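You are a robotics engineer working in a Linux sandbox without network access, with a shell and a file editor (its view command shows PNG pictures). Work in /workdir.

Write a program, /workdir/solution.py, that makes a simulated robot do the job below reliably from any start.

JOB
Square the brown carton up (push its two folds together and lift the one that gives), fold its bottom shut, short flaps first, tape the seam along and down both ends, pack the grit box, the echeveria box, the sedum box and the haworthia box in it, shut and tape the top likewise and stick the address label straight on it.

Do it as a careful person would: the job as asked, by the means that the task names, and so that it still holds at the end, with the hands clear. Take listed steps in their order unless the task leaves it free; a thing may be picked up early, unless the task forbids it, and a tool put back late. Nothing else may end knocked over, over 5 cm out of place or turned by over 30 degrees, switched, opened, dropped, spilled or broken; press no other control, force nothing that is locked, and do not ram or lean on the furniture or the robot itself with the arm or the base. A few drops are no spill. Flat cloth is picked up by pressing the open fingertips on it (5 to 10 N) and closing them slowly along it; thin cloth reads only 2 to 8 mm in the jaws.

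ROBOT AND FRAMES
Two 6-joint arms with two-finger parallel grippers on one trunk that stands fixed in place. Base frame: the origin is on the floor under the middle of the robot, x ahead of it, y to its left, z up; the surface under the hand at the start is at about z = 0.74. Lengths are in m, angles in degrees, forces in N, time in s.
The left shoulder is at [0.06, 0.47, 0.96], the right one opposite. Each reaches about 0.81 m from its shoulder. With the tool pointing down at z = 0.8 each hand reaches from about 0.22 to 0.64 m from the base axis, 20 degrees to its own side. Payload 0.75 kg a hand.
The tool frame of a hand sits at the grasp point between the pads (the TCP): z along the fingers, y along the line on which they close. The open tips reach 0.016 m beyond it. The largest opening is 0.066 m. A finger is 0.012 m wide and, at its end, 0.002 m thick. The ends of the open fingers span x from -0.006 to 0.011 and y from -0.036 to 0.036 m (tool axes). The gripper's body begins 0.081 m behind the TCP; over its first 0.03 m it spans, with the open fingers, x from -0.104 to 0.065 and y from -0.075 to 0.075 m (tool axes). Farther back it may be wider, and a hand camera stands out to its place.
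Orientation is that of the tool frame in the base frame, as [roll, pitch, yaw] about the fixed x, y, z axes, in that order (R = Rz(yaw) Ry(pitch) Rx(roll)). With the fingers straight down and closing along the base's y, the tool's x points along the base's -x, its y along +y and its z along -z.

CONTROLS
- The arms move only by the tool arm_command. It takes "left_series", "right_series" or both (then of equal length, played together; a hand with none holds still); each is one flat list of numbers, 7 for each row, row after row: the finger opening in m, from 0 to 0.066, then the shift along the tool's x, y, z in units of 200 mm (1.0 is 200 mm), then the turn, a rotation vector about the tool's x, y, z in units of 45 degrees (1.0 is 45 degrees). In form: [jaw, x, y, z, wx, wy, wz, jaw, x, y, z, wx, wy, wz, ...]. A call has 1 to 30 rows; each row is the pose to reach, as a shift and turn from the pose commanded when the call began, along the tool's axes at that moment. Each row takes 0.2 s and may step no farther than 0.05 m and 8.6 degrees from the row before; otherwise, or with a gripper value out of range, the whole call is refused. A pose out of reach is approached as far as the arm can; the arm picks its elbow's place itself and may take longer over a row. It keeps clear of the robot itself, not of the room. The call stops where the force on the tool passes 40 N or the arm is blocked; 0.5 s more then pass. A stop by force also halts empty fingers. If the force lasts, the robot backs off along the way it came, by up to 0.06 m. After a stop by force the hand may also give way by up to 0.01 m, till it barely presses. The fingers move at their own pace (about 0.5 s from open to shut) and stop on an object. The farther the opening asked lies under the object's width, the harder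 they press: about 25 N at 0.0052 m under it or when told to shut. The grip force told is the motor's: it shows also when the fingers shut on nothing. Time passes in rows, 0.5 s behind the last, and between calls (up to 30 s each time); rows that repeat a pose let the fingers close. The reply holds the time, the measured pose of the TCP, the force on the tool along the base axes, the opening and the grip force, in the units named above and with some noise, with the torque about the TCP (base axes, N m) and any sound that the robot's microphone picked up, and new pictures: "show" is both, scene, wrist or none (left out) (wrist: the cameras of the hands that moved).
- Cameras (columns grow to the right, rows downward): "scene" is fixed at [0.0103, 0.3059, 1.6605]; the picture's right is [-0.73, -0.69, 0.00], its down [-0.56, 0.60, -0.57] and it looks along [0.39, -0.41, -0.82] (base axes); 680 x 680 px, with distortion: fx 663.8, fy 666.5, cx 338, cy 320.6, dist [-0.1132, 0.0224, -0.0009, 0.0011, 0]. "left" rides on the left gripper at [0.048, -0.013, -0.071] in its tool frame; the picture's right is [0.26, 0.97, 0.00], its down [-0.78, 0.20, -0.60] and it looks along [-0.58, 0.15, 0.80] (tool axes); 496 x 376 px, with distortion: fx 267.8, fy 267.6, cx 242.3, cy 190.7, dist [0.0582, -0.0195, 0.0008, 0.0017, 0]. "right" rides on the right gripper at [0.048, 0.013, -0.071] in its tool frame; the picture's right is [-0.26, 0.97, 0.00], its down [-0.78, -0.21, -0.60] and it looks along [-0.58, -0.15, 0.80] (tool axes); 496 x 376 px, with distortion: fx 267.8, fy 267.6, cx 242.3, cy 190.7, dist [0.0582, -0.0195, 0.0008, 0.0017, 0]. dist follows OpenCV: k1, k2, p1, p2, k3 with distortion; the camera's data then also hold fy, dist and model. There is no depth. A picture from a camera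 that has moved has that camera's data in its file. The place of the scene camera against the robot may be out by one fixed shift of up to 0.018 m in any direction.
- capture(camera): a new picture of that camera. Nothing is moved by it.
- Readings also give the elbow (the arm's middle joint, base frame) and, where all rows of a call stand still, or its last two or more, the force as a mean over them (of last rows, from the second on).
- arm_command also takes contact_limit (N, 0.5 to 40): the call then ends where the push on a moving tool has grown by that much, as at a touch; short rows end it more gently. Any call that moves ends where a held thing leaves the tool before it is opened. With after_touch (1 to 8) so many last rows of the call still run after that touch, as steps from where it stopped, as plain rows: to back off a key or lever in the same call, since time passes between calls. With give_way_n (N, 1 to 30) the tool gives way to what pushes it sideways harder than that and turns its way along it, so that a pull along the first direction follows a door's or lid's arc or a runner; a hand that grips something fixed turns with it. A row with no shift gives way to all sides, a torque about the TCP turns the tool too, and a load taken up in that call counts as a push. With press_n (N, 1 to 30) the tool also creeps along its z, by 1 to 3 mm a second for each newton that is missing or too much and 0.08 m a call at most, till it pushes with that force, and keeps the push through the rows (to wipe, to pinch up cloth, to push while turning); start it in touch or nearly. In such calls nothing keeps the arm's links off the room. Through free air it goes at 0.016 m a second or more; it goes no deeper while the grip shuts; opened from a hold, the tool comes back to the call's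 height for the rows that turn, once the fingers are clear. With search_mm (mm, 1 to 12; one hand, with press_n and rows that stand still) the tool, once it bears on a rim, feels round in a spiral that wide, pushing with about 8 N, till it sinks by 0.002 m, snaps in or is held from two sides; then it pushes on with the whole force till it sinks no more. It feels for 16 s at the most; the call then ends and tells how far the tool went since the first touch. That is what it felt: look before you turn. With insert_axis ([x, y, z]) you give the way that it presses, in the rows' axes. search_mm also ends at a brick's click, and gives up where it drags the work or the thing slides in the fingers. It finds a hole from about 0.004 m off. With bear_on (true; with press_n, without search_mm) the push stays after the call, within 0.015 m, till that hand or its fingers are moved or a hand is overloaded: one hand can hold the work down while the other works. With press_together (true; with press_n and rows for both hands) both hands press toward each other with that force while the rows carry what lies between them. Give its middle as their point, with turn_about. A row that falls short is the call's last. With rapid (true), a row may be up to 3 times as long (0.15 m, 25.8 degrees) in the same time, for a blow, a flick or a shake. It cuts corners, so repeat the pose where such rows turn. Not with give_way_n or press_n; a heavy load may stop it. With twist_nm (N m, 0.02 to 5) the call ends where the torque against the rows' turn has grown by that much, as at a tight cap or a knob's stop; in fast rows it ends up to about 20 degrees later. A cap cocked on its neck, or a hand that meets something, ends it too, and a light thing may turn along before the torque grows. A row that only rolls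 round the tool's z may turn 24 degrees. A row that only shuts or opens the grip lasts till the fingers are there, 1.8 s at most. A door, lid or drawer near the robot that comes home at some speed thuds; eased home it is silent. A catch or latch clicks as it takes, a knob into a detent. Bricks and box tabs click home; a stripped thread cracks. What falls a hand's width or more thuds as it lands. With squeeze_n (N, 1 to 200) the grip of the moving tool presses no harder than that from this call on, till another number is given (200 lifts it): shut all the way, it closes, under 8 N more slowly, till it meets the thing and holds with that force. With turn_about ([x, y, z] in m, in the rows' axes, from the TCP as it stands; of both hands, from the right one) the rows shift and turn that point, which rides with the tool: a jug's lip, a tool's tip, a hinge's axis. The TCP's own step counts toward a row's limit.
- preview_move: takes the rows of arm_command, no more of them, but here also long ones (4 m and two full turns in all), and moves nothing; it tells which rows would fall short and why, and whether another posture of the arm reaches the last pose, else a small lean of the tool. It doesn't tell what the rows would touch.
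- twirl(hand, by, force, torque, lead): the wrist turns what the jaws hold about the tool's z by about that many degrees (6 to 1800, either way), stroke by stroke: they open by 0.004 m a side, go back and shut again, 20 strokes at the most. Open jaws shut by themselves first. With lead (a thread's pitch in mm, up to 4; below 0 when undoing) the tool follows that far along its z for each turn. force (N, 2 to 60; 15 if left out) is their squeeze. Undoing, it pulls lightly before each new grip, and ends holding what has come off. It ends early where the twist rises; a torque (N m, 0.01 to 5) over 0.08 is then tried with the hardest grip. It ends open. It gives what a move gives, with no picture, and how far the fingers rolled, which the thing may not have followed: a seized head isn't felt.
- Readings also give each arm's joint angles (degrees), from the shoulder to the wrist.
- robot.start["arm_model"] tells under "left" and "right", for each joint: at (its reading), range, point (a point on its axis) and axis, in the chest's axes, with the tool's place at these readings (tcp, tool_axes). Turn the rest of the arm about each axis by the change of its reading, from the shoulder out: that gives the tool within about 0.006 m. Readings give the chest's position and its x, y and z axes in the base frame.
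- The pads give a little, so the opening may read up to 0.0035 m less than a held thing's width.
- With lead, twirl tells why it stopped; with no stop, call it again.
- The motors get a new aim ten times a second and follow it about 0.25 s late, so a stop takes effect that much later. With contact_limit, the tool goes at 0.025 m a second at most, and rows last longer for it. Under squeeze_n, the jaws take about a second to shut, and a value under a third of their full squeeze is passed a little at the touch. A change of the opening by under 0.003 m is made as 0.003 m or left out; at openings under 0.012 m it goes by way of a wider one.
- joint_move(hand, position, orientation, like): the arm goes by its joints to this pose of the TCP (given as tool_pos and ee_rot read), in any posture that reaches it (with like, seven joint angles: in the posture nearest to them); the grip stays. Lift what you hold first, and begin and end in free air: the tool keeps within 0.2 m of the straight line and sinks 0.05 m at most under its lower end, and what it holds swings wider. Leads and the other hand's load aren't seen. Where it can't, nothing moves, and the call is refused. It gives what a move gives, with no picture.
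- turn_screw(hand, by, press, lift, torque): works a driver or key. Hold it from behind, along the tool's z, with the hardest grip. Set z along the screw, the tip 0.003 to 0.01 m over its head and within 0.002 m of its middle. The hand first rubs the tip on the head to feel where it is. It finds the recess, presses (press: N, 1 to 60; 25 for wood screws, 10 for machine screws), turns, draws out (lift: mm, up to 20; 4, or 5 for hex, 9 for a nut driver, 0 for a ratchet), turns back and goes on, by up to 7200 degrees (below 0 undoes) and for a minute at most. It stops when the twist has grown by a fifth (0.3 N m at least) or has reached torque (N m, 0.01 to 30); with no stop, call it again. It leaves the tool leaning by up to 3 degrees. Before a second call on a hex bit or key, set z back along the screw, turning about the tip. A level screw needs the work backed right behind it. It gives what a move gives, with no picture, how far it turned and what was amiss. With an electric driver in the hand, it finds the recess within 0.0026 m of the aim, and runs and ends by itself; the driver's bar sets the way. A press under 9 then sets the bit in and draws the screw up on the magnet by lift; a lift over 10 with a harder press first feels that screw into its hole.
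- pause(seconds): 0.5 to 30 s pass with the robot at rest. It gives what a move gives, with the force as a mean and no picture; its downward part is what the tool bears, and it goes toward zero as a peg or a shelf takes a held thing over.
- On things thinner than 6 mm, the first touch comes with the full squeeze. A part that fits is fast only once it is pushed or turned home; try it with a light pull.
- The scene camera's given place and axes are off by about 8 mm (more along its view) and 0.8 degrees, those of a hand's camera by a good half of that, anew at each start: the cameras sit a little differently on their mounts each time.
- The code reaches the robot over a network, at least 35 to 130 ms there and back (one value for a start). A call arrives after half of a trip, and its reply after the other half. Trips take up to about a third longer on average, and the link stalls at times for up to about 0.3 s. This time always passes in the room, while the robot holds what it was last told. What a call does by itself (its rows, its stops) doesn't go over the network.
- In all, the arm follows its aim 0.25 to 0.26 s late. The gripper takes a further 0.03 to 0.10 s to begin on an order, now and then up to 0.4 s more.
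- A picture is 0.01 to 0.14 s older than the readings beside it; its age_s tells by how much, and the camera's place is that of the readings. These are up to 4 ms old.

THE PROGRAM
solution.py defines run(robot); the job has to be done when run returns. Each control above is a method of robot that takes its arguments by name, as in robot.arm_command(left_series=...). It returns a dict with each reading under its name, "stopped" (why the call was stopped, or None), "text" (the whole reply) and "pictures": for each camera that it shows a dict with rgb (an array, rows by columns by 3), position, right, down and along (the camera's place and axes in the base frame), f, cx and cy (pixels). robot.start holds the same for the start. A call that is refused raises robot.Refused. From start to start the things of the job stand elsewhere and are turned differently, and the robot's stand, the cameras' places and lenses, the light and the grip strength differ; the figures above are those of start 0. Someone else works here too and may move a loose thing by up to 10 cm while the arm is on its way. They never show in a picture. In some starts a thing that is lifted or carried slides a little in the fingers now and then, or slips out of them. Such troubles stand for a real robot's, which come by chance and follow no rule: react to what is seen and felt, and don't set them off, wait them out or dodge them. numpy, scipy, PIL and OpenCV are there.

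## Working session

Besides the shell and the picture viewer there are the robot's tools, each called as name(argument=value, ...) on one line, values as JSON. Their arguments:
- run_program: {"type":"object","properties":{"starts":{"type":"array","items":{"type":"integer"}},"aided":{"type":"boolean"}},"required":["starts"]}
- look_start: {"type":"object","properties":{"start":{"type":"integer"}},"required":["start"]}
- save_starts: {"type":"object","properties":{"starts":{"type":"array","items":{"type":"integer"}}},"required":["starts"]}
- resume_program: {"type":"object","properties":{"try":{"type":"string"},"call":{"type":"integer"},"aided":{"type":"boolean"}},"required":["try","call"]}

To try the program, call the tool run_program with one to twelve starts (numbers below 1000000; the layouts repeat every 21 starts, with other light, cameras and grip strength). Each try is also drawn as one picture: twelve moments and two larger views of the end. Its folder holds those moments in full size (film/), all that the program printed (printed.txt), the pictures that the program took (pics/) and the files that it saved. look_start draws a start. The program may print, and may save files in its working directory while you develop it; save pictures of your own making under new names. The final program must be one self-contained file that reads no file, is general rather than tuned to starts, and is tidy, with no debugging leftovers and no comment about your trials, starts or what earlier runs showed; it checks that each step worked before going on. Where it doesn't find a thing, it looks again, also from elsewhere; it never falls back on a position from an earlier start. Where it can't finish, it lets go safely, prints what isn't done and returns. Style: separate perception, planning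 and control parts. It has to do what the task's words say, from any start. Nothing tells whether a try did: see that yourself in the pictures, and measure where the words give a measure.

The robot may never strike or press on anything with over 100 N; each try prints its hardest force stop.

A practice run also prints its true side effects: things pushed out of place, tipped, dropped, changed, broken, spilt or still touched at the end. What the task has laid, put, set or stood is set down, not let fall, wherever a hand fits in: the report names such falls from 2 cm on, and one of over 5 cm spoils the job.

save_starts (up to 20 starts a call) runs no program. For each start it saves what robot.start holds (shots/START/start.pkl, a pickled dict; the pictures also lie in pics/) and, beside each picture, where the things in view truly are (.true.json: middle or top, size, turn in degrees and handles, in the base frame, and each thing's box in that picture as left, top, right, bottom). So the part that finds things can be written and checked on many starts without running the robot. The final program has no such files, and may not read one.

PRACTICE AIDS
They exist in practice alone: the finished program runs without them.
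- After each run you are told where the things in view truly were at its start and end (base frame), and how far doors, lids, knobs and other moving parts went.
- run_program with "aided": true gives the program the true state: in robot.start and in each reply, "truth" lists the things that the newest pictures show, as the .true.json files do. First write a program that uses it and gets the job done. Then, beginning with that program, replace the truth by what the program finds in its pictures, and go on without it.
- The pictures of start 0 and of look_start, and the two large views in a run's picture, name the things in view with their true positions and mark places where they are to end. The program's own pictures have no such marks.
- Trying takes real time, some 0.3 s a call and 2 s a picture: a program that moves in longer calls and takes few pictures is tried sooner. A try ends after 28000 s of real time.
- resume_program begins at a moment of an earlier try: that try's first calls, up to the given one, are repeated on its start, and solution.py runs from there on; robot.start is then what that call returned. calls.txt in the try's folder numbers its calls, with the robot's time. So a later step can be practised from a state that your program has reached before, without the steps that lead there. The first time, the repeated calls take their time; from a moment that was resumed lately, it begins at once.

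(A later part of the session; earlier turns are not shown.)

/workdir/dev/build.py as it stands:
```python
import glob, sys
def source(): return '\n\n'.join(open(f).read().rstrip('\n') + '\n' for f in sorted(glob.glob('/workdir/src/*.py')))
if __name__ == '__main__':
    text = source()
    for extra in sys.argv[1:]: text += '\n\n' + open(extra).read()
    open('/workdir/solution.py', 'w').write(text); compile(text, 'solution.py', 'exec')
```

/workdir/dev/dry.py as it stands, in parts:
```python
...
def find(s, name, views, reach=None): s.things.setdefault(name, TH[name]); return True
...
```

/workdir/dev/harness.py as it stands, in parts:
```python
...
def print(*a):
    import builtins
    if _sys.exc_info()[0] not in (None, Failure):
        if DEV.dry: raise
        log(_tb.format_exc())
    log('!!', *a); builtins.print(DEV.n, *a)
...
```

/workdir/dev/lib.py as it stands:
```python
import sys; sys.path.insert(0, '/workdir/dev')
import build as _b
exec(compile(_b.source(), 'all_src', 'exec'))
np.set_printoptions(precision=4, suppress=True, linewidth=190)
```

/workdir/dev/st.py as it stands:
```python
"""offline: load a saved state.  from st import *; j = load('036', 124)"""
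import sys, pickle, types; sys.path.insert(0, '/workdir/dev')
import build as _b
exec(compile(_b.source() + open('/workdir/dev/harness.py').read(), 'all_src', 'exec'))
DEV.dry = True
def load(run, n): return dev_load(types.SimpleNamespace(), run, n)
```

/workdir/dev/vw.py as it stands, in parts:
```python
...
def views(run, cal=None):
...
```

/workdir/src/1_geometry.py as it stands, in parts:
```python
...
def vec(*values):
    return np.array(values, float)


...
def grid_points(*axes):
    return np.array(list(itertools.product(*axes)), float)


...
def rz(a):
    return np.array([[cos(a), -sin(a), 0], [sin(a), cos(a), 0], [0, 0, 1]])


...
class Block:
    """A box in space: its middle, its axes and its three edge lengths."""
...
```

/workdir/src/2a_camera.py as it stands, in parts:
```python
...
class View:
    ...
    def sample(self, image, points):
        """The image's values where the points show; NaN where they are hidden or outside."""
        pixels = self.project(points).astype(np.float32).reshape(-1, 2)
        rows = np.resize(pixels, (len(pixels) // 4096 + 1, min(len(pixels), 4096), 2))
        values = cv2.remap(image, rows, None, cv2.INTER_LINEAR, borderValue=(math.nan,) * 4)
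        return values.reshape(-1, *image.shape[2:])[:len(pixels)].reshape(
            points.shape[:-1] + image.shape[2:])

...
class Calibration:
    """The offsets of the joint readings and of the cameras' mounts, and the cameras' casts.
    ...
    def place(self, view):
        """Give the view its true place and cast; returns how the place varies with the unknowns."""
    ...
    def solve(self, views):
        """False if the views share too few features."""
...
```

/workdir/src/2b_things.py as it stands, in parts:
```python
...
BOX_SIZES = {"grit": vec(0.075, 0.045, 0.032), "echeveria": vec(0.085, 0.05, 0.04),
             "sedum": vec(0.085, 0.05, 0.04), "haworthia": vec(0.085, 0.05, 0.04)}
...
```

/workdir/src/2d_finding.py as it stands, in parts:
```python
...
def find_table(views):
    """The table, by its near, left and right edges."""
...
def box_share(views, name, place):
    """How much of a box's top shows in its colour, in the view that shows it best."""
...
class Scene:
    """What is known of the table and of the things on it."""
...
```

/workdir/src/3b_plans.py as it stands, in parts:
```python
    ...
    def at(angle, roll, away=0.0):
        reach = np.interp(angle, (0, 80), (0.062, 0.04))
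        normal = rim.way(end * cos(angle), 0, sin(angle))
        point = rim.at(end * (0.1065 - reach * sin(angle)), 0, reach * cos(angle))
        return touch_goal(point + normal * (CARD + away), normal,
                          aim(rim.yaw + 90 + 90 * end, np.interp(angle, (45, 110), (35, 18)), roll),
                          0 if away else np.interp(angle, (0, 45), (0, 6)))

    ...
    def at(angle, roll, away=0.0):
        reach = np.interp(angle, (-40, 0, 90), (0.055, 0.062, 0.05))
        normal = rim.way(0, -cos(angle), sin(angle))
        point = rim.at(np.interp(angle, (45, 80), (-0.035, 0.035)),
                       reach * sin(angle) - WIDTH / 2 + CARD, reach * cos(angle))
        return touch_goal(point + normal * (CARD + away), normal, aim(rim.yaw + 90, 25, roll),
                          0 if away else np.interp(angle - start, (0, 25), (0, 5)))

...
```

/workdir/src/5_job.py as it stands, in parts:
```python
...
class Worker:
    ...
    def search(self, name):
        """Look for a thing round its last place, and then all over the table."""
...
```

```bash
cd /workdir && cat dev/vw.py; cat > tmp/mem.py <<'E'
from lib import *
from vw import *
from st import *
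import resource, time
def mb(): return resource.getrusage(resource.RUSAGE_SELF).ru_maxrss // 1024
print('start', mb())
vs = [v for v in views('076_start7')][:26]
print('views', len(vs), mb())
s = Scene(); s.table = find_table(vs); print('table', mb())
for name in ("flat", "gun", "label", *reversed(BOX_SIZES)):
    t = time.time(); print(name, s.find(name, vs), mb(), '%.1fs' % (time.time() - t))
E
./py tmp/mem.py
```

```text
"""load the views of a run: V = views('042') -> list of View with .meta, calibrated"""
from st import *
import glob, pickle, os
def views(run, cal=None):
    d = '/workdir/runs/' + run if os.path.isdir('/workdir/runs/' + run) else glob.glob('/workdir/runs/%s*' % run)[0]; x, M = pickle.load(open(d + '/views.pkl', 'rb'))
    F = sorted(glob.glob(d + '/pics/*.png'), key=lambda f: int(f.split('/')[-1].split('_')[0])); ims = {}
    for f in F:
        im = cv2.imread(f)[..., ::-1].copy(); ims.setdefault(int(im.astype(np.int64).sum()), (im, f))
    C = Calibration(); C.x = x if cal is None else cal; out = []
    for m in M:
        if m['sum'] not in ims: continue
        K = m['K']; pic = dict(rgb=ims[m['sum']][0], position=m['told'][0], right=m['told'][1][0], down=m['told'][1][1], along=m['told'][1][2], f=K[0, 0], fy=K[1, 1], cx=K[0, 2], cy=K[1, 2], dist=m['dist'])
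        v = View(m['name'], pic, None if m['name'] == 'scene' else m['read'][m['name']]); C.place(v)
        v.meta = m; v.file = ims[m['sum']][1]; v.q = {h: m['read'][h] + C.offsets(h) for h in HANDS}; hide_robot(v, v.q, m['jaw']); out.append(v)
    if len({v.name for v in out}) == 3: C.balance([v for c in C.casts for v in [v for v in out if v.name == c][:12]]); [C.place(v) for v in out]
    global CAL; CAL = C
    return out
def sheet(ims, cols, name='/workdir/tmp/m.png'):
    H = max(i.shape[0] for i in ims); W = max(i.shape[1] for i in ims); M = np.zeros(((len(ims) + cols - 1) // cols * H, cols * W, 3), np.uint8)
    for k, im in enumerate(ims): M[k // cols * H:k // cols * H + im.shape[0], k % cols * W:k % cols * W + im.shape[1]] = im
    cv2.imwrite(name, M[..., ::-1])
def canvas(v, s=1.0, box=None):
    x0, y0, x1, y1 = box or (0, 0, v.rgb.shape[1], v.rgb.shape[0])
    im = cv2.resize(v.rgb[y0:y1, x0:x1], None, fx=s, fy=s, interpolation=cv2.INTER_CUBIC if s >= 1 else cv2.INTER_AREA)
    return im, lambda P: ((v.project(P) - (x0, y0) + 0.5) * s - 0.5)
def dots(im, px, col, r=1):
    for p in np.reshape(px, (-1, 2)):
        if np.abs(p).max() < 5000: cv2.circle(im, (int(p[0] * 8), int(p[1] * 8)), int(r * 8), col, -1, cv2.LINE_AA, 3)
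0 start 93
0 views 26 892
0 table 892
0 flat True 892 1.7s
0 gun True 892 2.0s
0 label True 892 5.2s
0 haworthia True 892 3.5s
0 sedum True 892 3.2s
0 echeveria True 892 3.0s
0 grit True 892 2.0s
```

```bash
cd /workdir && for s in 10 11; do echo "--- $s"; grep -n "== \|box_share\|best_transfer\|!!" runs/076_start$s/log.txt | cut -c1-170 | head -40; done; echo '--- 12'; awk '$1+0>=560 && $1+0<=835' runs/076_start12/log.txt | grep -v "MOVED brown" | cut -c1-150 | head -90
```

```text
--- 10
1:0 == 0 find the things t=0
10:137 == 1 square the carton up t=144
12:137    best_transfer left Grasp(turn=0, lean=0, tilt=0, offset=np.float64(-0.0)) to [350 230] 60.0 1.1s
32:180    best_transfer left Grasp(turn=0, lean=0, tilt=-12, offset=np.float64(-0.0)) to [410 350] 45.0 0.2s
59:244 == 2 stand it bottom up t=315
70:278 == 3 fold the short bottom flaps t=354
77:307 == 4 shut and tape the bottom t=398
151:439 == 5 turn the carton over t=587
170:479 == 6 spread the top flaps t=635
179:517 == 7 pack the grit box t=682
180:517    best_transfer left Grasp(turn=0, lean=0, tilt=0, offset=np.float64(-0.0)) to [330 50] 30.0 0.3s
208:568    box_share grit 0.47 0.0s
209:568 == 8 pack the echeveria box t=739
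210:568    best_transfer left Grasp(turn=0, lean=0, tilt=0, offset=np.float64(-0.0)) to [330 50] 30.0 0.5s
238:621    box_share echeveria 0.73 0.0s
239:621 == 9 pack the sedum box t=800
240:621    best_transfer left Grasp(turn=0, lean=0, tilt=0, offset=np.float64(-0.0)) to [330 50] 30.0 0.3s
265:671    box_share sedum 0.18 0.0s
266:675    box_share sedum 0.18 0.0s
271:770 !! Could not pack the sedum box: the sedum cannot be found.
281:884 !! Could not pack the sedum box: the sedum cannot be found.
291:998 !! Could not pack the sedum box: the sedum cannot be found.
301:1112 !! Could not pack the sedum box: the sedum cannot be found.
302:1112 !! GAVE UP at step 9
303:1112 !! end at call 1112 real 1337 s
--- 11
1:0 == 0 find the things t=0
10:136 == 1 square the carton up t=142
12:136    best_transfer left Grasp(turn=0, lean=0, tilt=0, offset=np.float64(-0.0)) to [470 320] 90.0 2.6s
26:157    best_transfer left Grasp(turn=180, lean=0, tilt=0, offset=np.float64(-0.0)) to [320 170] 90.0 0.2s
39:176    best_transfer left Grasp(turn=180, lean=-20, tilt=0, offset=np.int64(0)) to [350 380] 30.0 0.3s
70:241 == 2 stand it bottom up t=315
86:274 == 3 fold the short bottom flaps t=352
97:303 == 4 shut and tape the bottom t=396
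178:435 == 5 turn the carton over t=579
203:475 == 6 spread the top flaps t=627
217:513 == 7 pack the grit box t=673
218:513    best_transfer left Grasp(turn=0, lean=0, tilt=0, offset=np.float64(-0.0)) to [290 50] 45.0 0.7s
245:562    box_share grit 0.51 0.0s
246:562 == 8 pack the echeveria box t=731
247:562    best_transfer left Grasp(turn=0, lean=0, tilt=0, offset=np.float64(-0.0)) to [290 30] 45.0 1.0s
275:615    box_share echeveria 0.70 0.0s
276:615 == 9 pack the sedum box t=792
277:615    best_transfer left Grasp(turn=0, lean=0, tilt=0, offset=np.float64(-0.0)) to [290 10] 150.0 0.4s
305:667    box_share sedum 0.14 0.1s
306:671    box_share sedum 0.13 0.0s
311:766 !! Could not pack the sedum box: the sedum cannot be found.
323:878 !! Could not pack the sedum box: the sedum cannot be found.
335:990 !! Could not pack the sedum box: the sedum cannot be found.
347:1102 !! Could not pack the sedum box: the sedum cannot be found.
348:1102 !! GAVE UP at step 9
349:1102 !! end at call 1102 real 1339 s
--- 12
565    find_carton [411 -149] -45.2 skew -2 flaps [-0. -4. -3. -3.] sure 1.95 | [409 -149 790] -45 Z[-0.0 0.0 1.0] btf=1 ftf=1 ltf=0 lw=92 rtf=0 0.7s
565    find_label [632 146] -66.6 sure 1.30 true [[0.629, 0.142, 0.815], -68.0] 0.2s
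565    see label refit update 3 [632 146] -66.6 sure 1.30 err [3 4] 1
565    see haworthia refit update 3 [534 328] -31.1 sure 1.28 err [5 5] 1
565    see sedum refit update 3 [486 244] 160.5 sure 1.59 err [5 5] -0
565    tape_share 1.0 end (-1,) views 3 0.0s
565 == 6 spread the top flaps t=711
578    find_carton [412 -150] -45.8 skew -2 flaps [-0. -4. -3. -3.] sure 1.83 | [409 -149 790] -45 Z[-0.0 0.0 1.0] btf=1 ftf=1 ltf=0 lw=92 rtf=0 0.2s
580 spread_flaps L e[1 0 7] F[1 -2 1] w0 R e[1 0 2] F[1 1 2] w0 | [409 -149 790] -45 Z[-0.0 0.0 1.0] btf=1 ftf=1 ltf=0 lw=92 rtf=0
588 spread_flaps L e[15 13 0] F[1 -4 3] w0 R e[-2 -1 -2] F[2 2 8] w0 | [398 -149 790] -49 Z[-0.0 0.0 1.0] btf=-73 ftf=-61 ltf=0 lw=92 rtf=0
591 spread_flaps L e[-1 -2 -1] F[-1 2 -3] w0 R e[-1 0 -1] F[0 0 -3] w0 | [398 -148 790] -50 Z[-0.0 0.0 1.0] btf=-42 ftf=-34 ltf=0 lw=92 rtf=0
603    find_carton [403 -149] -49.9 skew -2 flaps [  0. -36.  -4. -45.] sure 1.94 | [398 -148 790] -50 Z[-0.0 0.0 1.0] btf=-42 ftf=-34 ltf=0 lw=92 rtf
603    find_label [633 145] -66.6 sure 1.35 true [[0.629, 0.142, 0.815], -68.0] 0.1s
603    see label refit update 3 [633 145] -66.6 sure 1.35 err [4 3] 1
603    see haworthia refit update 3 [534 328] -31.1 sure 1.28 err [5 5] 1
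603    see sedum refit update 3 [486 243] 159.8 sure 1.56 err [5 4] -1
603 == 7 pack the grit box t=758
603    best_transfer left Grasp(turn=180, lean=-20, tilt=0, offset=np.float64(0.018)) to [350 70] -150.0 0.4s
608    see grit refit approach 1 [372 152] 153.0 sure 1.54 err [5 1] 0
610 take_box L e[2 -1 3] F[1 -1 0] w66 | [398 -148 790] -50 Z[-0.0 0.0 1.0] btf=-42? ftf=-34 ltf=0 lw=92 rtf=0?
612 take_box L e[0 -1 1] F[1 1 4] w44 | [398 -148 790] -50 Z[-0.0 0.0 1.0] btf=-42? ftf=-34 ltf=0 lw=92 rtf=0?
613    MOVED grit box [0.367, 0.152, 0.756] -27.0 -> [0.38, 0.144, 0.825] -27.0 tilt 0 since 612 hand 0.09
614 take_box L e[-2 0 -3] F[-1 -1 -6] w44 | [398 -148 790] -50 Z[-0.0 0.0 1.0] btf=-42? ftf=-34 ltf=0 lw=92 rtf=0?
615    MOVED grit box [0.38, 0.144, 0.825] -27.0 -> [0.36, 0.077, 0.825] 30.0 tilt 1 since 614 hand 0.06
617 put_box L e[0 -1 -2] F[6 -6 -4] w44 | [398 -148 790] -50 Z[-0.0 0.0 1.0] btf=-42 ftf=-34 ltf=0 lw=92 rtf=0?
618    MOVED grit box [0.36, 0.077, 0.825] 30.0 -> [0.349, 0.068, 0.757] 31.0 tilt 0 since 617 hand 0.06
619 put_box L e[2 -1 4] F[0 0 1] w44 | [398 -148 790] -50 Z[-0.0 0.0 1.0] btf=-42 ftf=-34 ltf=0 lw=92 rtf=0?
621 let_go L e[1 -1 3] F[-1 1 1] w66 | [398 -148 790] -50 Z[-0.0 0.0 1.0] btf=-42? ftf=-34 ltf=0 lw=92 rtf=0?
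623 let_go L e[-2 -1 -1] F[0 0 -3] w66 | [398 -148 790] -50 Z[-0.0 0.0 1.0] btf=-42 ftf=-34 ltf=0 lw=92 rtf=0?
633    see grit refit approach 1 [352 69] -147.8 sure 1.43 err [4 1] 1
635 take_box R e[-1 3 2] F[-4 -5 2] w66 | [398 -148 790] -50 Z[-0.0 0.0 1.0] btf=-42 ftf=-34 ltf=0 lw=92 rtf=0
637 take_box R e[3 3 3] F[-2 -2 3] w45 | [398 -148 790] -50 Z[-0.0 0.0 1.0] btf=-42 ftf=-34 ltf=0 lw=92 rtf=0
638    MOVED grit box [0.348, 0.069, 0.756] 31.0 -> [0.337, 0.06, 0.823] 31.0 tilt 1 since 637 hand 0.09
639 take_box R e[1 1 -4] F[4 9 -4] w44 | [398 -148 790] -50 Z[-0.0 0.0 1.0] btf=-42 ftf=-34 ltf=0 lw=92 rtf=0?
640    MOVED grit box [0.337, 0.06, 0.823] 31.0 -> [0.342, 0.073, 0.995] 30.0 tilt 16 since 639 hand 0.19
641    MOVED grit box [0.342, 0.073, 0.995] 30.0 -> [0.411, -0.043, 0.976] -10.0 tilt 16 since 640 hand 0.13
642    MOVED grit box [0.411, -0.043, 0.976] -10.0 -> [0.434, -0.165, 0.954] -49.0 tilt 17 since 641 hand 0.12
643    MOVED grit box [0.434, -0.165, 0.954] -49.0 -> [0.459, -0.159, 0.8] -49.0 tilt 17 since 642 hand 0.14
644 put_box R e[1 2 3] F[1 1 1] w44 | [398 -148 790] -50 Z[-0.0 0.0 1.0] btf=-42 ftf=-34 ltf=0 lw=92 rtf=0
645    MOVED grit box [0.459, -0.159, 0.8] -49.0 -> [0.459, -0.16, 0.769] -49.0 tilt 16 since 644 hand 0.02
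646 put_box R e[0 0 4] F[-3 -1 6] w44 | [398 -149 790] -49 Z[-0.0 0.0 1.0] btf=-42 ftf=-34 ltf=0? lw=92 rtf=0
648 let_go R e[0 1 3] F[-1 0 2] w52 | [398 -149 790] -49 Z[-0.0 0.0 1.0] btf=-42? ftf=-34 ltf=0? lw=92 rtf=0
650 let_go R e[0 -2 -1] F[0 -1 -2] w52 | [398 -149 790] -49 Z[-0.0 0.0 1.0] btf=-42 ftf=-34 ltf=0 lw=92 rtf=0
652    box_share grit 0.35 0.0s
652 == 8 pack the echeveria box t=812
652    best_transfer left Grasp(turn=0, lean=-20, tilt=0, offset=np.int64(0)) to [350 50] -165.0 0.3s
659    see echeveria refit approach 1 [336 225] 168.4 sure 0.76 err [-10 -35] 18
671    see echeveria find search 3 [352 260] 150.0 sure 1.37 err [6 0] 0
671    best_transfer left Grasp(turn=180, lean=0, tilt=0, offset=np.float64(-0.0)) to [350 70] -150.0 0.3s
679    see echeveria refit approach 1 [352 260] 150.0 sure 1.51 err [6 0] 0
681 take_box L e[1 -1 2] F[0 -1 2] w66 | [398 -149 790] -49 Z[-0.0 0.0 1.0] btf=-42 ftf=-34 ltf=0 lw=92 rtf=0
683 take_box L e[0 -1 0] F[0 1 5] w49 | [398 -149 790] -49 Z[-0.0 0.0 1.0] btf=-42 ftf=-34 ltf=0 lw=92 rtf=0
684    MOVED echeveria box [0.347, 0.26, 0.76] 151.0 -> [0.346, 0.261, 0.834] 151.0 tilt 0 since 683 hand 0.09
685 take_box L e[-2 0 -1] F[0 1 -3] w49 | [398 -149 790] -49 Z[-0.0 0.0 1.0] btf=-42 ftf=-34 ltf=0 lw=92 rtf=0
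686    MOVED echeveria box [0.346, 0.261, 0.834] 151.0 -> [0.362, 0.165, 0.84] -180.0 tilt 0 since 685 hand 0.10
687    MOVED echeveria box [0.362, 0.165, 0.84] -180.0 -> [0.346, 0.069, 0.838] -150.0 tilt 0 since 686 hand 0.10
689 put_box L e[0 -1 3] F[-4 6 -1] w49 | [398 -149 790] -49 Z[-0.0 0.0 1.0] btf=-42 ftf=-34 ltf=0 lw=92 rtf=0
690    MOVED echeveria box [0.346, 0.068, 0.838] -150.0 -> [0.345, 0.069, 0.76] -150.0 tilt 0 since 689 hand 0.06
691 put_box L e[-1 0 2] F[-1 2 2] w49 | [398 -149 790] -49 Z[-0.0 0.0 1.0] btf=-42 ftf=-34 ltf=0 lw=92 rtf=0
693 let_go L e[-2 0 2] F[-1 1 0] w66 | [398 -149 790] -49 Z[-0.0 0.0 1.0] btf=-42 ftf=-34 ltf=0 lw=92 rtf=0
695 let_go L e[-1 -1 -3] F[-1 1 -3] w66 | [398 -149 790] -49 Z[-0.0 0.0 1.0] btf=-42 ftf=-34 ltf=0 lw=92 rtf=0
705    see echeveria refit approach 1 [355 74] -150.0 sure 1.15 err [10 5] 0
706    MOVED echeveria box [0.345, 0.069, 0.76] -150.0 -> [0.4, 0.049, 0.76] -151.0 tilt 0 since 705 hand 0.04
707 take_box R e[0 6 22] F[-5 -10 15] w66 | [398 -149 790] -49 Z[-0.0 0.0 1.0] btf=-42 ftf=-34 ltf=0 lw=92 rtf=0
708    MOVED echeveria box [0.4, 0.049, 0.76] -151.0 -> [0.388, 0.074, 0.765] -131.0 tilt 90 since 707 hand 0.07
709 take_box R e[-1 3 5] F[-1 -2 1] w0 | [398 -149 790] -49 Z[-0.0 0.0 1.0] btf=-42 ftf=-34 ltf=0 lw=92 rtf=0
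710    MOVED echeveria box [0.388, 0.074, 0.765] -131.0 -> [0.404, 0.057, 0.765] -110.0 tilt 90 since 709 hand 0.05
711 let_go R e[0 3 5] F[0 -1 2] w66 | [398 -149 790] -49 Z[-0.0 0.0 1.0] btf=-42 ftf=-34 ltf=0 lw=92 rtf=0?
713 let_go R e[0 -1 -2] F[4 9 -1] w66 | [398 -149 790] -49 Z[-0.0 0.0 1.0] btf=-42 ftf=-34 ltf=0 lw=92 rtf=0?
723    see echeveria find search 3 [415 61] 69.0 sure 1.15 err [11 4] -1
723    best_transfer left Grasp(turn=0, lean=-20, tilt=0, offset=np.int64(0)) to [350 50] -165.0 0.4s
729    see echeveria refit approach 1 [408 58] 70.1 sure 0.96 err [4 1] 0
738    see echeveria find search 3 [415 61] 69.0 sure 1.04 err [11 4] -1
744 take_box L e[1 0 2] F[-4 5 2] w66 | [398 -149 790] -49 Z[-0.0 0.0 1.0] btf=-42 ftf=-34 ltf=0 lw=92 rtf=0
746 take_box L e[1 -2 3] F[-4 3 1] w39 | [398 -149 790] -49 Z[-0.0 0.0 1.0] btf=-42? ftf=-34 ltf=0 lw=92 rtf=0?
748 let_go L e[3 -2 3] F[-1 1 2] w66 | [398 -149 790] -49 Z[-0.0 0.0 1.0] btf=-42? ftf=-34 ltf=0 lw=92 rtf=0?
750 let_go L e[-2 1 -4] F[2 -1 -2] w66 | [398 -149 790] -49 Z[-0.0 0.0 1.0] btf=-42? ftf=-34 ltf=0 lw=92 rtf=0?
759    see echeveria find search 3 [418 45] 68.2 sure 1.11 err [7 -8] -1
759    best_transfer left Grasp(turn=0, lean=-30, tilt=0, offset=np.int64(0)) to [350 70] 30.0 0.4s
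765    see echeveria refit approach 1 [412 55] 63.0 sure 0.89 err [2 2] -6
774    see echeveria find search 3 [418 45] 69.0 sure 1.16 err [7 -8] 0
780 take_box L e[1 0 1] F[-5 3 2] w66 | [398 -149 790] -49 Z[-0.0 0.0 1.0] btf=-42 ftf=-34 ltf=0 lw=92 rtf=0?
782 take_box L e[1 -2 1] F[-3 2 2] w39 | [398 -149 790] -49 Z[-0.0 0.0 1.0] btf=-42? ftf=-34 ltf=0 lw=92 rtf=0?
784 let_go L e[1 -2 1] F[-2 1 1] w66 | [398 -149 790] -49 Z[-0.0 0.0 1.0] btf=-42? ftf=-34 ltf=0 lw=92 rtf=0?
786 let_go L e[-2 -1 -4] F[6 -5 -3] w66 | [398 -149 790] -49 Z[-0.0 0.0 1.0] btf=-42? ftf=-34 ltf=0 lw=92 rtf=0?
795    see echeveria find search 3 [426 42] 69.8 sure 1.17 err [7 -8] -0
795    best_transfer left Grasp(turn=0, lean=-20, tilt=0, offset=np.int64(0)) to [350 50] -165.0 0.3s
801    see echeveria refit approach 1 [419 56] 69.4 sure 0.80 err [0 6] -1
810    see echeveria find search 3 [426 42] 69.0 sure 1.19 err [7 -8] -1
816 take_box L e[1 0 2] F[-4 4 2] w66 | [398 -149 790] -49 Z[-0.0 0.0 1.0] btf=-42 ftf=-34 ltf=0 lw=92 rtf=0?
```

```bash
cd /workdir && cat > tmp/mem.py <<'E'
from lib import *
from vw import *
from st import *
import tracemalloc, time
vs = [v for v in views('076_start7')][:26]
tracemalloc.start()
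def mb():
    r = [x // 2**20 for x in tracemalloc.get_traced_memory()]; tracemalloc.reset_peak(); return r
s = Scene(); s.table = find_table(vs); print('table', mb())
for name in ("flat", "gun", "label", *reversed(BOX_SIZES)):
    t = time.time(); print(name, s.find(name, vs), mb(), '%.1fs' % (time.time() - t))
c = Calibration(); c.solve(vs[:19]); print('calib', mb())
E
./py tmp/mem.py; cat tmp/v.py; ./py tmp/v.py 076_start10 2 1 671 675; cp tmp/m.png tmp/m1.png; ./py tmp/v.py 076_start11 2 1 667 671; python3 -c "
import cv2,numpy as np
cv2.imwrite('/workdir/tmp/m.png', np.vstack([cv2.imread('/workdir/tmp/m1.png'),cv2.imread('/workdir/tmp/m.png')]))"
```

```text
0 table [82, 91]
0 flat True [118, 202] 1.6s
0 gun True [140, 263] 1.8s
0 label True [160, 279] 4.5s
0 haworthia True [196, 276] 4.4s
0 sedum True [212, 302] 4.9s
0 echeveria True [222, 312] 4.4s
0 grit True [222, 289] 2.9s
0 calib [222, 254]
"""v.py RUN cols scale n1 n2 ... : pictures by call number (scene ones cropped round the carton)"""
from vw import *
import sys
V = views(sys.argv[1]); cols, sc = int(sys.argv[2]), float(sys.argv[3]); ims = []
if not sys.argv[4:]: print(' '.join('%d%s' % (v.meta['n'], v.name[0]) for v in V)); sys.exit()
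for n in map(int, sys.argv[4:]):
    v = min(V, key=lambda v: abs(v.meta['n'] - n))
    if v.name == 'scene':
        c = np.clip(v.project(vec(0.42, -0.16, 0.85)).astype(int), (165, 125), (680 - 165, 680 - 125)); im = canvas(v, sc * 1.5, (c[0] - 165, c[1] - 125, c[0] + 165, c[1] + 125))[0]
    else: im = canvas(v, sc)[0]
    cv2.putText(im, '%d %s' % (v.meta['n'], v.meta['tag']), (4, 14), 0, 0.45, (255, 255, 0), 1); ims.append(im)
sheet(ims, cols)
```

View /workdir/tmp/m.png

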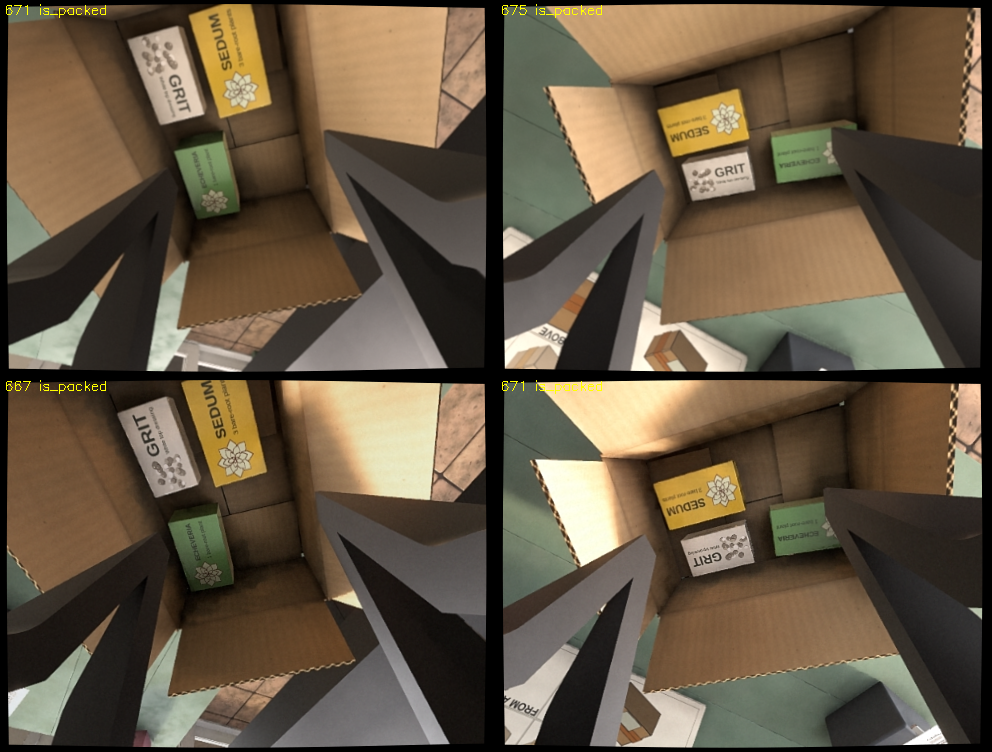

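```bash
cd /workdir && cat > tmp/pk.py <<'E'
from vw import *
import sys
for run in sys.argv[1:]:
    V = views(run)
    for v in V:
        if v.meta['tag'] != 'is_packed': continue
        name = v.meta['stage'].split()[2]; t = v.meta['truth'][name + ' box']
        size = BOX_SIZES[name]; place = Block(vec(*t['centre']), rz(t['yaw']), size)
        top = place.at(0, 0, size[2] / 2) + grid_points(np.linspace(-0.03, 0.03, 7), np.linspace(-0.016, 0.016, 5), [0]) @ place.R.T
        c = v.sample(v.colours, top); c = c[np.isfinite(c[:, 0])]
        print(run[4:], v.meta['n'], name[:4], len(c), np.round(np.median(c, 0), 2) if len(c) else '', 'share %.2f' % box_share([v], name, place), 'tilt', t.get('tilt'))
E
./py tmp/pk.py 076_start1 076_start4 076_start7 076_start8 076_start9 076_start10 076_start11 076_start12 075_start2 075_start5 | sed 's/^0 //' | sort -k3,3 | column -c 160; cat src/3c_boxes.py
```

```text
# ----------------------------------------------------------------------------
# Planning: where and how the boxes are taken and put
# ----------------------------------------------------------------------------

@dataclass(frozen=True)
class Grasp:
    """The fingers across a box's width: how they are turned against its length, leaned along
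    it and tilted across it, and how far they are from its middle."""
    turn: float
    lean: float
    tilt: float = 0.0
    offset: float = 0.0

    def way(self, box):
        axes = box.R @ rz(self.turn)
        R = axes @ rx(self.tilt) @ aim(0, self.lean)
        down = tip_goal(box.centre + axes @ vec(self.offset, 0, 0.015 * sin(abs(self.tilt)) - 0.001),
                        R, OPEN)
        return [down.shifted(0.025 * UP - 0.05 * R[:, 2]), down]

    def span(self, size):
        """The opening that the box needs."""
        askew = abs(wrap(self.turn, 180))
        return (size[1] + 0.02 * sin(askew)) / cos(askew) + size[2] / 2 * sin(abs(self.tilt))

    def settled(self):
        """The grasp once the fingers have drawn the box partly square."""
        return replace(self, tilt=self.tilt / 2, turn=self.turn - wrap(self.turn, 180) / 2)

    def held(self, size):
        """The box in the tool's axes."""
        down = self.settled().way(Block(np.zeros(3), np.eye(3), size))[-1]
        return Block(-down.p @ down.R, down.R.T, size)


BOX_SQUEEZE, PACKING_LEAN = 10, -6
MOVING_GRASPS = {Grasp(flip + askew, lean, tilt, -shift * np.sign(lean)):
                 abs(lean) / 150 + abs(tilt) / 30 + abs(askew) / 35 + 12 * shift
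                 for flip in (0, 180) for askew in (0, 12, -12, 24, -24) for tilt in (0, 12, -12)
                 for lean in (0, 10, 20, 30, 40, 50, 58, -10, -20, -30) for shift in (0.018, 0)}
PACKING_GRASPS = {Grasp(flip, PACKING_LEAN + more, 0, 0.011): abs(more) / 30
                  for flip in (0, 180) for more in (0, -7, 7, -14, 14)}


def rated_grasps(hand, box, grasps, room):
    """The grasps that the hand can take, each with its merit less its cost, best first."""
    merits = {grasp: merit(hand, grasp.way(box), room, True) for grasp in grasps
              if grasp.span(box.size) < OPEN - 0.004}
    return sorted(((value - grasps[grasp], grasp) for grasp, value in merits.items() if value > 0),
                  key=lambda pair: -pair[0])


def free_spots(size, table, room, xs, ys, margin):
    """Places on the table where a box stands clear of the room."""
    spots = (Block(vec(x, y, TABLE + size[2] / 2), rz(yaw), size)
             for x, y, yaw in grid_points(xs, ys, range(0, 180, 15))
             if table.distance(vec(x, y, table.centre[2])) < -0.035)
    return [spot for spot in spots if room.gap(spot.lattice(), 0, table=False) > margin]


def handover_spots(size, table, room):
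    """Places from which the right hand can pack a box, each with its merit."""
    rated = ((rated_grasps("right", spot, PACKING_GRASPS, room), spot)
             for spot in free_spots(size, table, room, np.arange(0.29, 0.5, 0.02),
                                    np.arange(0.01, 0.14, 0.02), 0.02))
    return [(grasps[0][0], spot) for grasps, spot in rated if grasps]


def spare_spots(box, table, room):
    """Places to keep a box, rated by how near they are to it and to the left hand."""
    spots = free_spots(box.size, table, room, np.arange(0.29, 0.6, 0.03),
                       np.arange(0.02, 0.45, 0.03), 0.03)
    return [(-norm(spot.centre - box.centre) - 2 * max(0.5, norm(spot.centre - SHOULDER["left"])),
             spot) for spot in spots]


def best_transfer(box, spots, room):
    """The hand, grasp and place that best take a box to one of the rated spots; or None."""
    best, best_value = None, -math.inf
    spots = sorted(spots, key=lambda pair: -pair[0])
    for hand in HANDS:
        for value, grasp in rated_grasps(hand, box, MOVING_GRASPS, room)[:10]:
            for worth, spot in spots:
                if value + worth < best_value + 0.02:
                    break
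                for place in (spot, replace(spot, R=spot.R @ rz(180))):
                    landing = merit(hand, grasp.settled().way(place), room, True)
                    total = value + worth + landing - 1 - abs(wrap(place.yaw - box.yaw)) / 900
                    if landing > 0 and total > best_value:
                        best, best_value = (hand, grasp, place), total
    return best


def packing_way(rim, slot, held):
    """From over the carton down to one of its four places. The fingers widen toward the hand,
    so it tilts to the middle, with its camera's housing that way too."""
    end = (1, -1)[slot % 2]
    tilt, ys = (16, (0.012, 0.026, 0.036, 0.037)) if slot < 2 else (-4, (-0.02, -0.03, -0.03, -0.022))
    R = rim.R @ rx(tilt) @ aim(90 + 90 * end, PACKING_LEAN)
    floor = TABLE + CARD - (held.corners() @ R[2]).min() + R[2, 2] * TIP - rim.centre[2]
    return [tip_goal(rim.at(x * end, y, floor + rise), R, 0.0)
            for x, y, rise in zip((0.024, 0.034, 0.039, 0.039), ys, (0.188, 0.1, 0.03, 0))]bash: column: command not found
```

```bash
cd /workdir && for r in runs/07[2356]_start*; do grep -h "MOVED" $r/log.txt | grep -v "brown carton\|MOVED [a-z]* wall\|flap" | python3 -c "
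import sys,re
for l in sys.stdin:
    m=re.search(r'^(\d+)\s+MOVED (.*?) \[(.*?)\] (\S+) -> \[(.*?)\] (\S+) tilt (\S+) since (\d+) hand (\S+)',l)
    if not m: continue
    a=[float(x) for x in m[3].split(',')]; b=[float(x) for x in m[5].split(',')]
    if abs(a[2]-b[2])<0.002 and (a[2]<0.772 or 'label' in m[2]): print('$r'[5:],m[1],m[2],a[:2],m[4],'->',b[:2],m[6],'since',m[8],'hand',m[9])
"; done
```

```text
075_start1 1002 sedum box [0.424, -0.201] -49.0 -> [0.429, -0.212] -43.0 since 1001 hand 0.08
075_start1 1004 grit box [0.472, -0.167] -41.0 -> [0.455, -0.194] -35.0 since 1003 hand 0.20
075_start1 1004 echeveria box [0.409, -0.088] 137.0 -> [0.39, -0.118] 137.0 since 1003 hand 0.13
075_start1 1004 sedum box [0.429, -0.212] -43.0 -> [0.428, -0.236] -37.0 since 1003 hand 0.19
075_start1 1004 haworthia box [0.368, -0.139] 139.0 -> [0.355, -0.168] 129.0 since 1003 hand 0.15
075_start2 811 sedum box [0.397, -0.204] -56.0 -> [0.405, -0.218] -50.0 since 810 hand 0.15
075_start2 811 haworthia box [0.345, -0.128] -55.0 -> [0.346, -0.148] -48.0 since 810 hand 0.13
075_start2 823 echeveria box [0.397, -0.088] -59.0 -> [0.393, -0.103] -52.0 since 809 hand 0.36
075_start20 737 haworthia box [0.361, 0.239] 69.0 -> [0.337, 0.181] 69.0 since 736 hand 0.09
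075_start4 427 red tape gun [0.549, -0.522] -2.0 -> [0.553, -0.545] 2.0 since 426 hand 0.08
075_start6 805 sedum box [0.408, -0.204] -48.0 -> [0.4, -0.214] -48.0 since 804 hand 0.19
075_start6 805 haworthia box [0.342, -0.127] -50.0 -> [0.333, -0.136] -50.0 since 804 hand 0.14
075_start7 626 sedum box [0.347, 0.193] -16.0 -> [0.368, 0.265] -16.0 since 625 hand 0.02
076_start1 791 grit box [0.472, -0.165] -44.0 -> [0.454, -0.198] -35.0 since 790 hand 0.20
076_start1 791 echeveria box [0.411, -0.087] 140.0 -> [0.389, -0.123] 140.0 since 790 hand 0.13
076_start1 791 sedum box [0.428, -0.212] -46.0 -> [0.432, -0.241] -36.0 since 790 hand 0.19
076_start1 791 haworthia box [0.367, -0.134] 136.0 -> [0.357, -0.171] 136.0 since 790 hand 0.14
076_start12 706 echeveria box [0.345, 0.069] -150.0 -> [0.4, 0.049] -151.0 since 705 hand 0.04
076_start12 710 echeveria box [0.388, 0.074] -131.0 -> [0.404, 0.057] -110.0 since 709 hand 0.05
076_start4 825 sedum box [0.439, -0.202] -46.0 -> [0.43, -0.21] -47.0 since 824 hand 0.19
076_start4 856 grit box [0.482, -0.152] 138.0 -> [0.474, -0.168] 138.0 since 814 hand 0.15
076_start4 904 echeveria box [0.412, -0.095] 135.0 -> [0.431, -0.116] 139.0 since 903 hand 0.15
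076_start4 904 sedum box [0.427, -0.215] -46.0 -> [0.454, -0.234] -42.0 since 903 hand 0.09
076_start4 993 echeveria box [0.431, -0.115] 139.0 -> [0.404, -0.082] 135.0 since 992 hand 0.17
076_start4 1001 sedum box [0.454, -0.234] -42.0 -> [0.418, -0.202] -47.0 since 989 hand 0.11
076_start4 1015 echeveria box [0.404, -0.082] 135.0 -> [0.42, -0.102] 138.0 since 1014 hand 0.14
076_start4 1015 sedum box [0.418, -0.202] -47.0 -> [0.441, -0.221] -44.0 since 1014 hand 0.09
076_start7 783 echeveria box [0.405, -0.093] -46.0 -> [0.392, -0.109] -45.0 since 782 hand 0.13
076_start7 783 sedum box [0.422, -0.21] -48.0 -> [0.41, -0.232] -47.0 since 782 hand 0.19
076_start7 783 haworthia box [0.356, -0.137] 132.0 -> [0.341, -0.161] 136.0 since 782 hand 0.14
076_start7 814 grit box [0.467, -0.163] 133.0 -> [0.455, -0.188] 134.0 since 772 hand 0.15
076_start8 667 echeveria box [0.333, 0.046] 29.0 -> [0.383, 0.126] 30.0 since 666 hand 0.02
076_start8 927 echeveria box [0.415, -0.076] 136.0 -> [0.398, -0.1] 140.0 since 926 hand 0.12
076_start8 927 sedum box [0.434, -0.202] 132.0 -> [0.418, -0.234] 132.0 since 926 hand 0.19
076_start8 927 haworthia box [0.367, -0.126] -49.0 -> [0.348, -0.163] -46.0 since 926 hand 0.14
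076_start9 553 grit box [0.593, 0.194] 179.0 -> [0.62, 0.255] -173.0 since 552 hand 0.03
076_start9 845 echeveria box [0.396, -0.073] 140.0 -> [0.376, -0.095] 138.0 since 844 hand 0.12
076_start9 845 sedum box [0.424, -0.201] -41.0 -> [0.398, -0.231] -46.0 since 844 hand 0.19
076_start9 845 haworthia box [0.357, -0.128] 138.0 -> [0.33, -0.156] 133.0 since 844 hand 0.14
076_start9 846 grit box [0.469, -0.156] 134.0 -> [0.445, -0.183] 129.0 since 843 hand 0.20
```

```bash
cd /workdir && ./py tmp/pk.py 076_start1 076_start4 076_start7 076_start8 076_start9 076_start10 076_start11 076_start12 075_start2 075_start5 075_start6 075_start20 | sed 's/^0 //; s/start//; s/  */ /g' | sort -k3,3 | paste - - 
```

```text
1 622 eche 35 [-0.17 -0.43 4.66] share 0.74 tilt 0	10 621 eche 35 [-0.16 -0.41 4.59] share 0.59 tilt 0
11 615 eche 35 [-0.15 -0.4 4.44] share 0.58 tilt 0	12 1427 eche 35 [-0.18 -0.45 4.84] share 0.74 tilt 0
2 656 eche 35 [-0.2 -0.47 5.01] share 0.77 tilt 0	20 675 eche 35 [-0.2 -0.46 4.74] share 0.69 tilt 0
4 636 eche 35 [-0.14 -0.4 4.61] share 0.56 tilt 0	5 624 eche 35 [-0.24 -0.55 4.88] share 0.77 tilt 0
6 638 eche 35 [-0.16 -0.42 4.78] share 0.68 tilt 0	7 618 eche 35 [-0.17 -0.44 4.96] share 0.57 tilt 0
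8 762 eche 35 [-0.23 -0.42 4.67] share 0.62 tilt 0	9 676 eche 34 [-0.15 -0.41 4.73] share 0.66 tilt 0
1 569 grit 35 [ 0.08 -0.15 5.13] share 0.60 tilt 0	10 568 grit 34 [ 0.09 -0.15 5.24] share 0.46 tilt 0
11 562 grit 31 [ 0.1 -0.16 5.15] share 0.36 tilt 0	12 652 grit 33 [ 0.09 -0.16 5.22] share 0.43 tilt 0
2 602 grit 31 [ 0.07 -0.15 5.24] share 0.49 tilt 0	20 623 grit 35 [ 0.08 -0.15 5.14] share 0.65 tilt 0
4 582 grit 34 [ 0.08 -0.16 5.16] share 0.40 tilt 0	5 571 grit 32 [ 0.08 -0.17 5.16] share 0.40 tilt 0
6 568 grit 34 [ 0.08 -0.15 5.23] share 0.48 tilt 0	7 563 grit 35 [ 0.06 -0.15 5.29] share 0.58 tilt 0
8 633 grit 31 [ 0.07 -0.13 5.28] share 0.67 tilt 0	9 623 grit 31 [ 0.08 -0.16 5.06] share 0.33 tilt 0
1 731 hawo 35 [ 0.39 -0.01 4.96] share 0.77 tilt 0	12 1537 hawo 32 [ 0.36 -0.01 5.07] share 0.73 tilt 0
2 761 hawo 33 [ 0.36 -0.01 5.22] share 0.80 tilt 0	20 800 hawo 34 [ 0.36 -0.02 5.1 ] share 0.76 tilt 0
4 764 hawo 35 [ 0.36 -0.02 5.15] share 0.73 tilt 0	5 728 hawo 31 [0.36 0. 5.24] share 0.71 tilt 0
6 746 hawo 31 [0.39 0. 5.08] share 0.69 tilt 0	7 722 hawo 35 [ 0.34 -0.04 5.27] share 0.79 tilt 0
8 866 hawo 35 [0.35 0.05 5.05] share 0.53 tilt 0	9 785 hawo 32 [ 0.37 -0.01 5.05] share 0.69 tilt 0
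1 673 sedu 35 [ 0.2 -0.81 4.92] share 0.23 tilt 0	1 677 sedu 35 [ 0.22 -0.88 4.95] share 0.24 tilt 0
10 671 sedu 35 [ 0.23 -0.82 4.99] share 0.17 tilt 0	10 675 sedu 35 [ 0.22 -0.83 5. ] share 0.17 tilt 0
11 667 sedu 34 [ 0.24 -0.79 4.81] share 0.11 tilt 0	11 671 sedu 35 [ 0.24 -0.75 4.88] share 0.09 tilt 0
12 1478 sedu 35 [ 0.21 -0.86 5. ] share 0.26 tilt 0	12 1482 sedu 35 [ 0.21 -0.88 4.9 ] share 0.26 tilt 0
2 708 sedu 35 [ 0.15 -0.77 5.12] share 0.57 tilt 0	20 727 sedu 35 [ 0.22 -0.88 5.05] share 0.23 tilt 0
20 731 sedu 35 [ 0.22 -0.92 4.97] share 0.30 tilt 0	4 705 sedu 35 [ 0.21 -0.87 5.01] share 0.27 tilt 0
4 709 sedu 35 [ 0.21 -0.86 5.01] share 0.28 tilt 0	5 674 sedu 34 [ 0.17 -0.91 5.07] share 0.68 tilt 0
6 690 sedu 35 [ 0.2 -0.8 4.9] share 0.25 tilt 0	6 694 sedu 35 [ 0.21 -0.86 5.08] share 0.23 tilt 0
7 669 sedu 35 [ 0.16 -0.64 5.11] share 0.41 tilt 0	8 812 sedu 35 [ 0.14 -0.69 5.16] share 0.58 tilt 0
9 728 sedu 35 [ 0.22 -0.86 5. ] share 0.24 tilt 0	9 732 sedu 35 [ 0.21 -0.88 4.98] share 0.26 tilt 0
```

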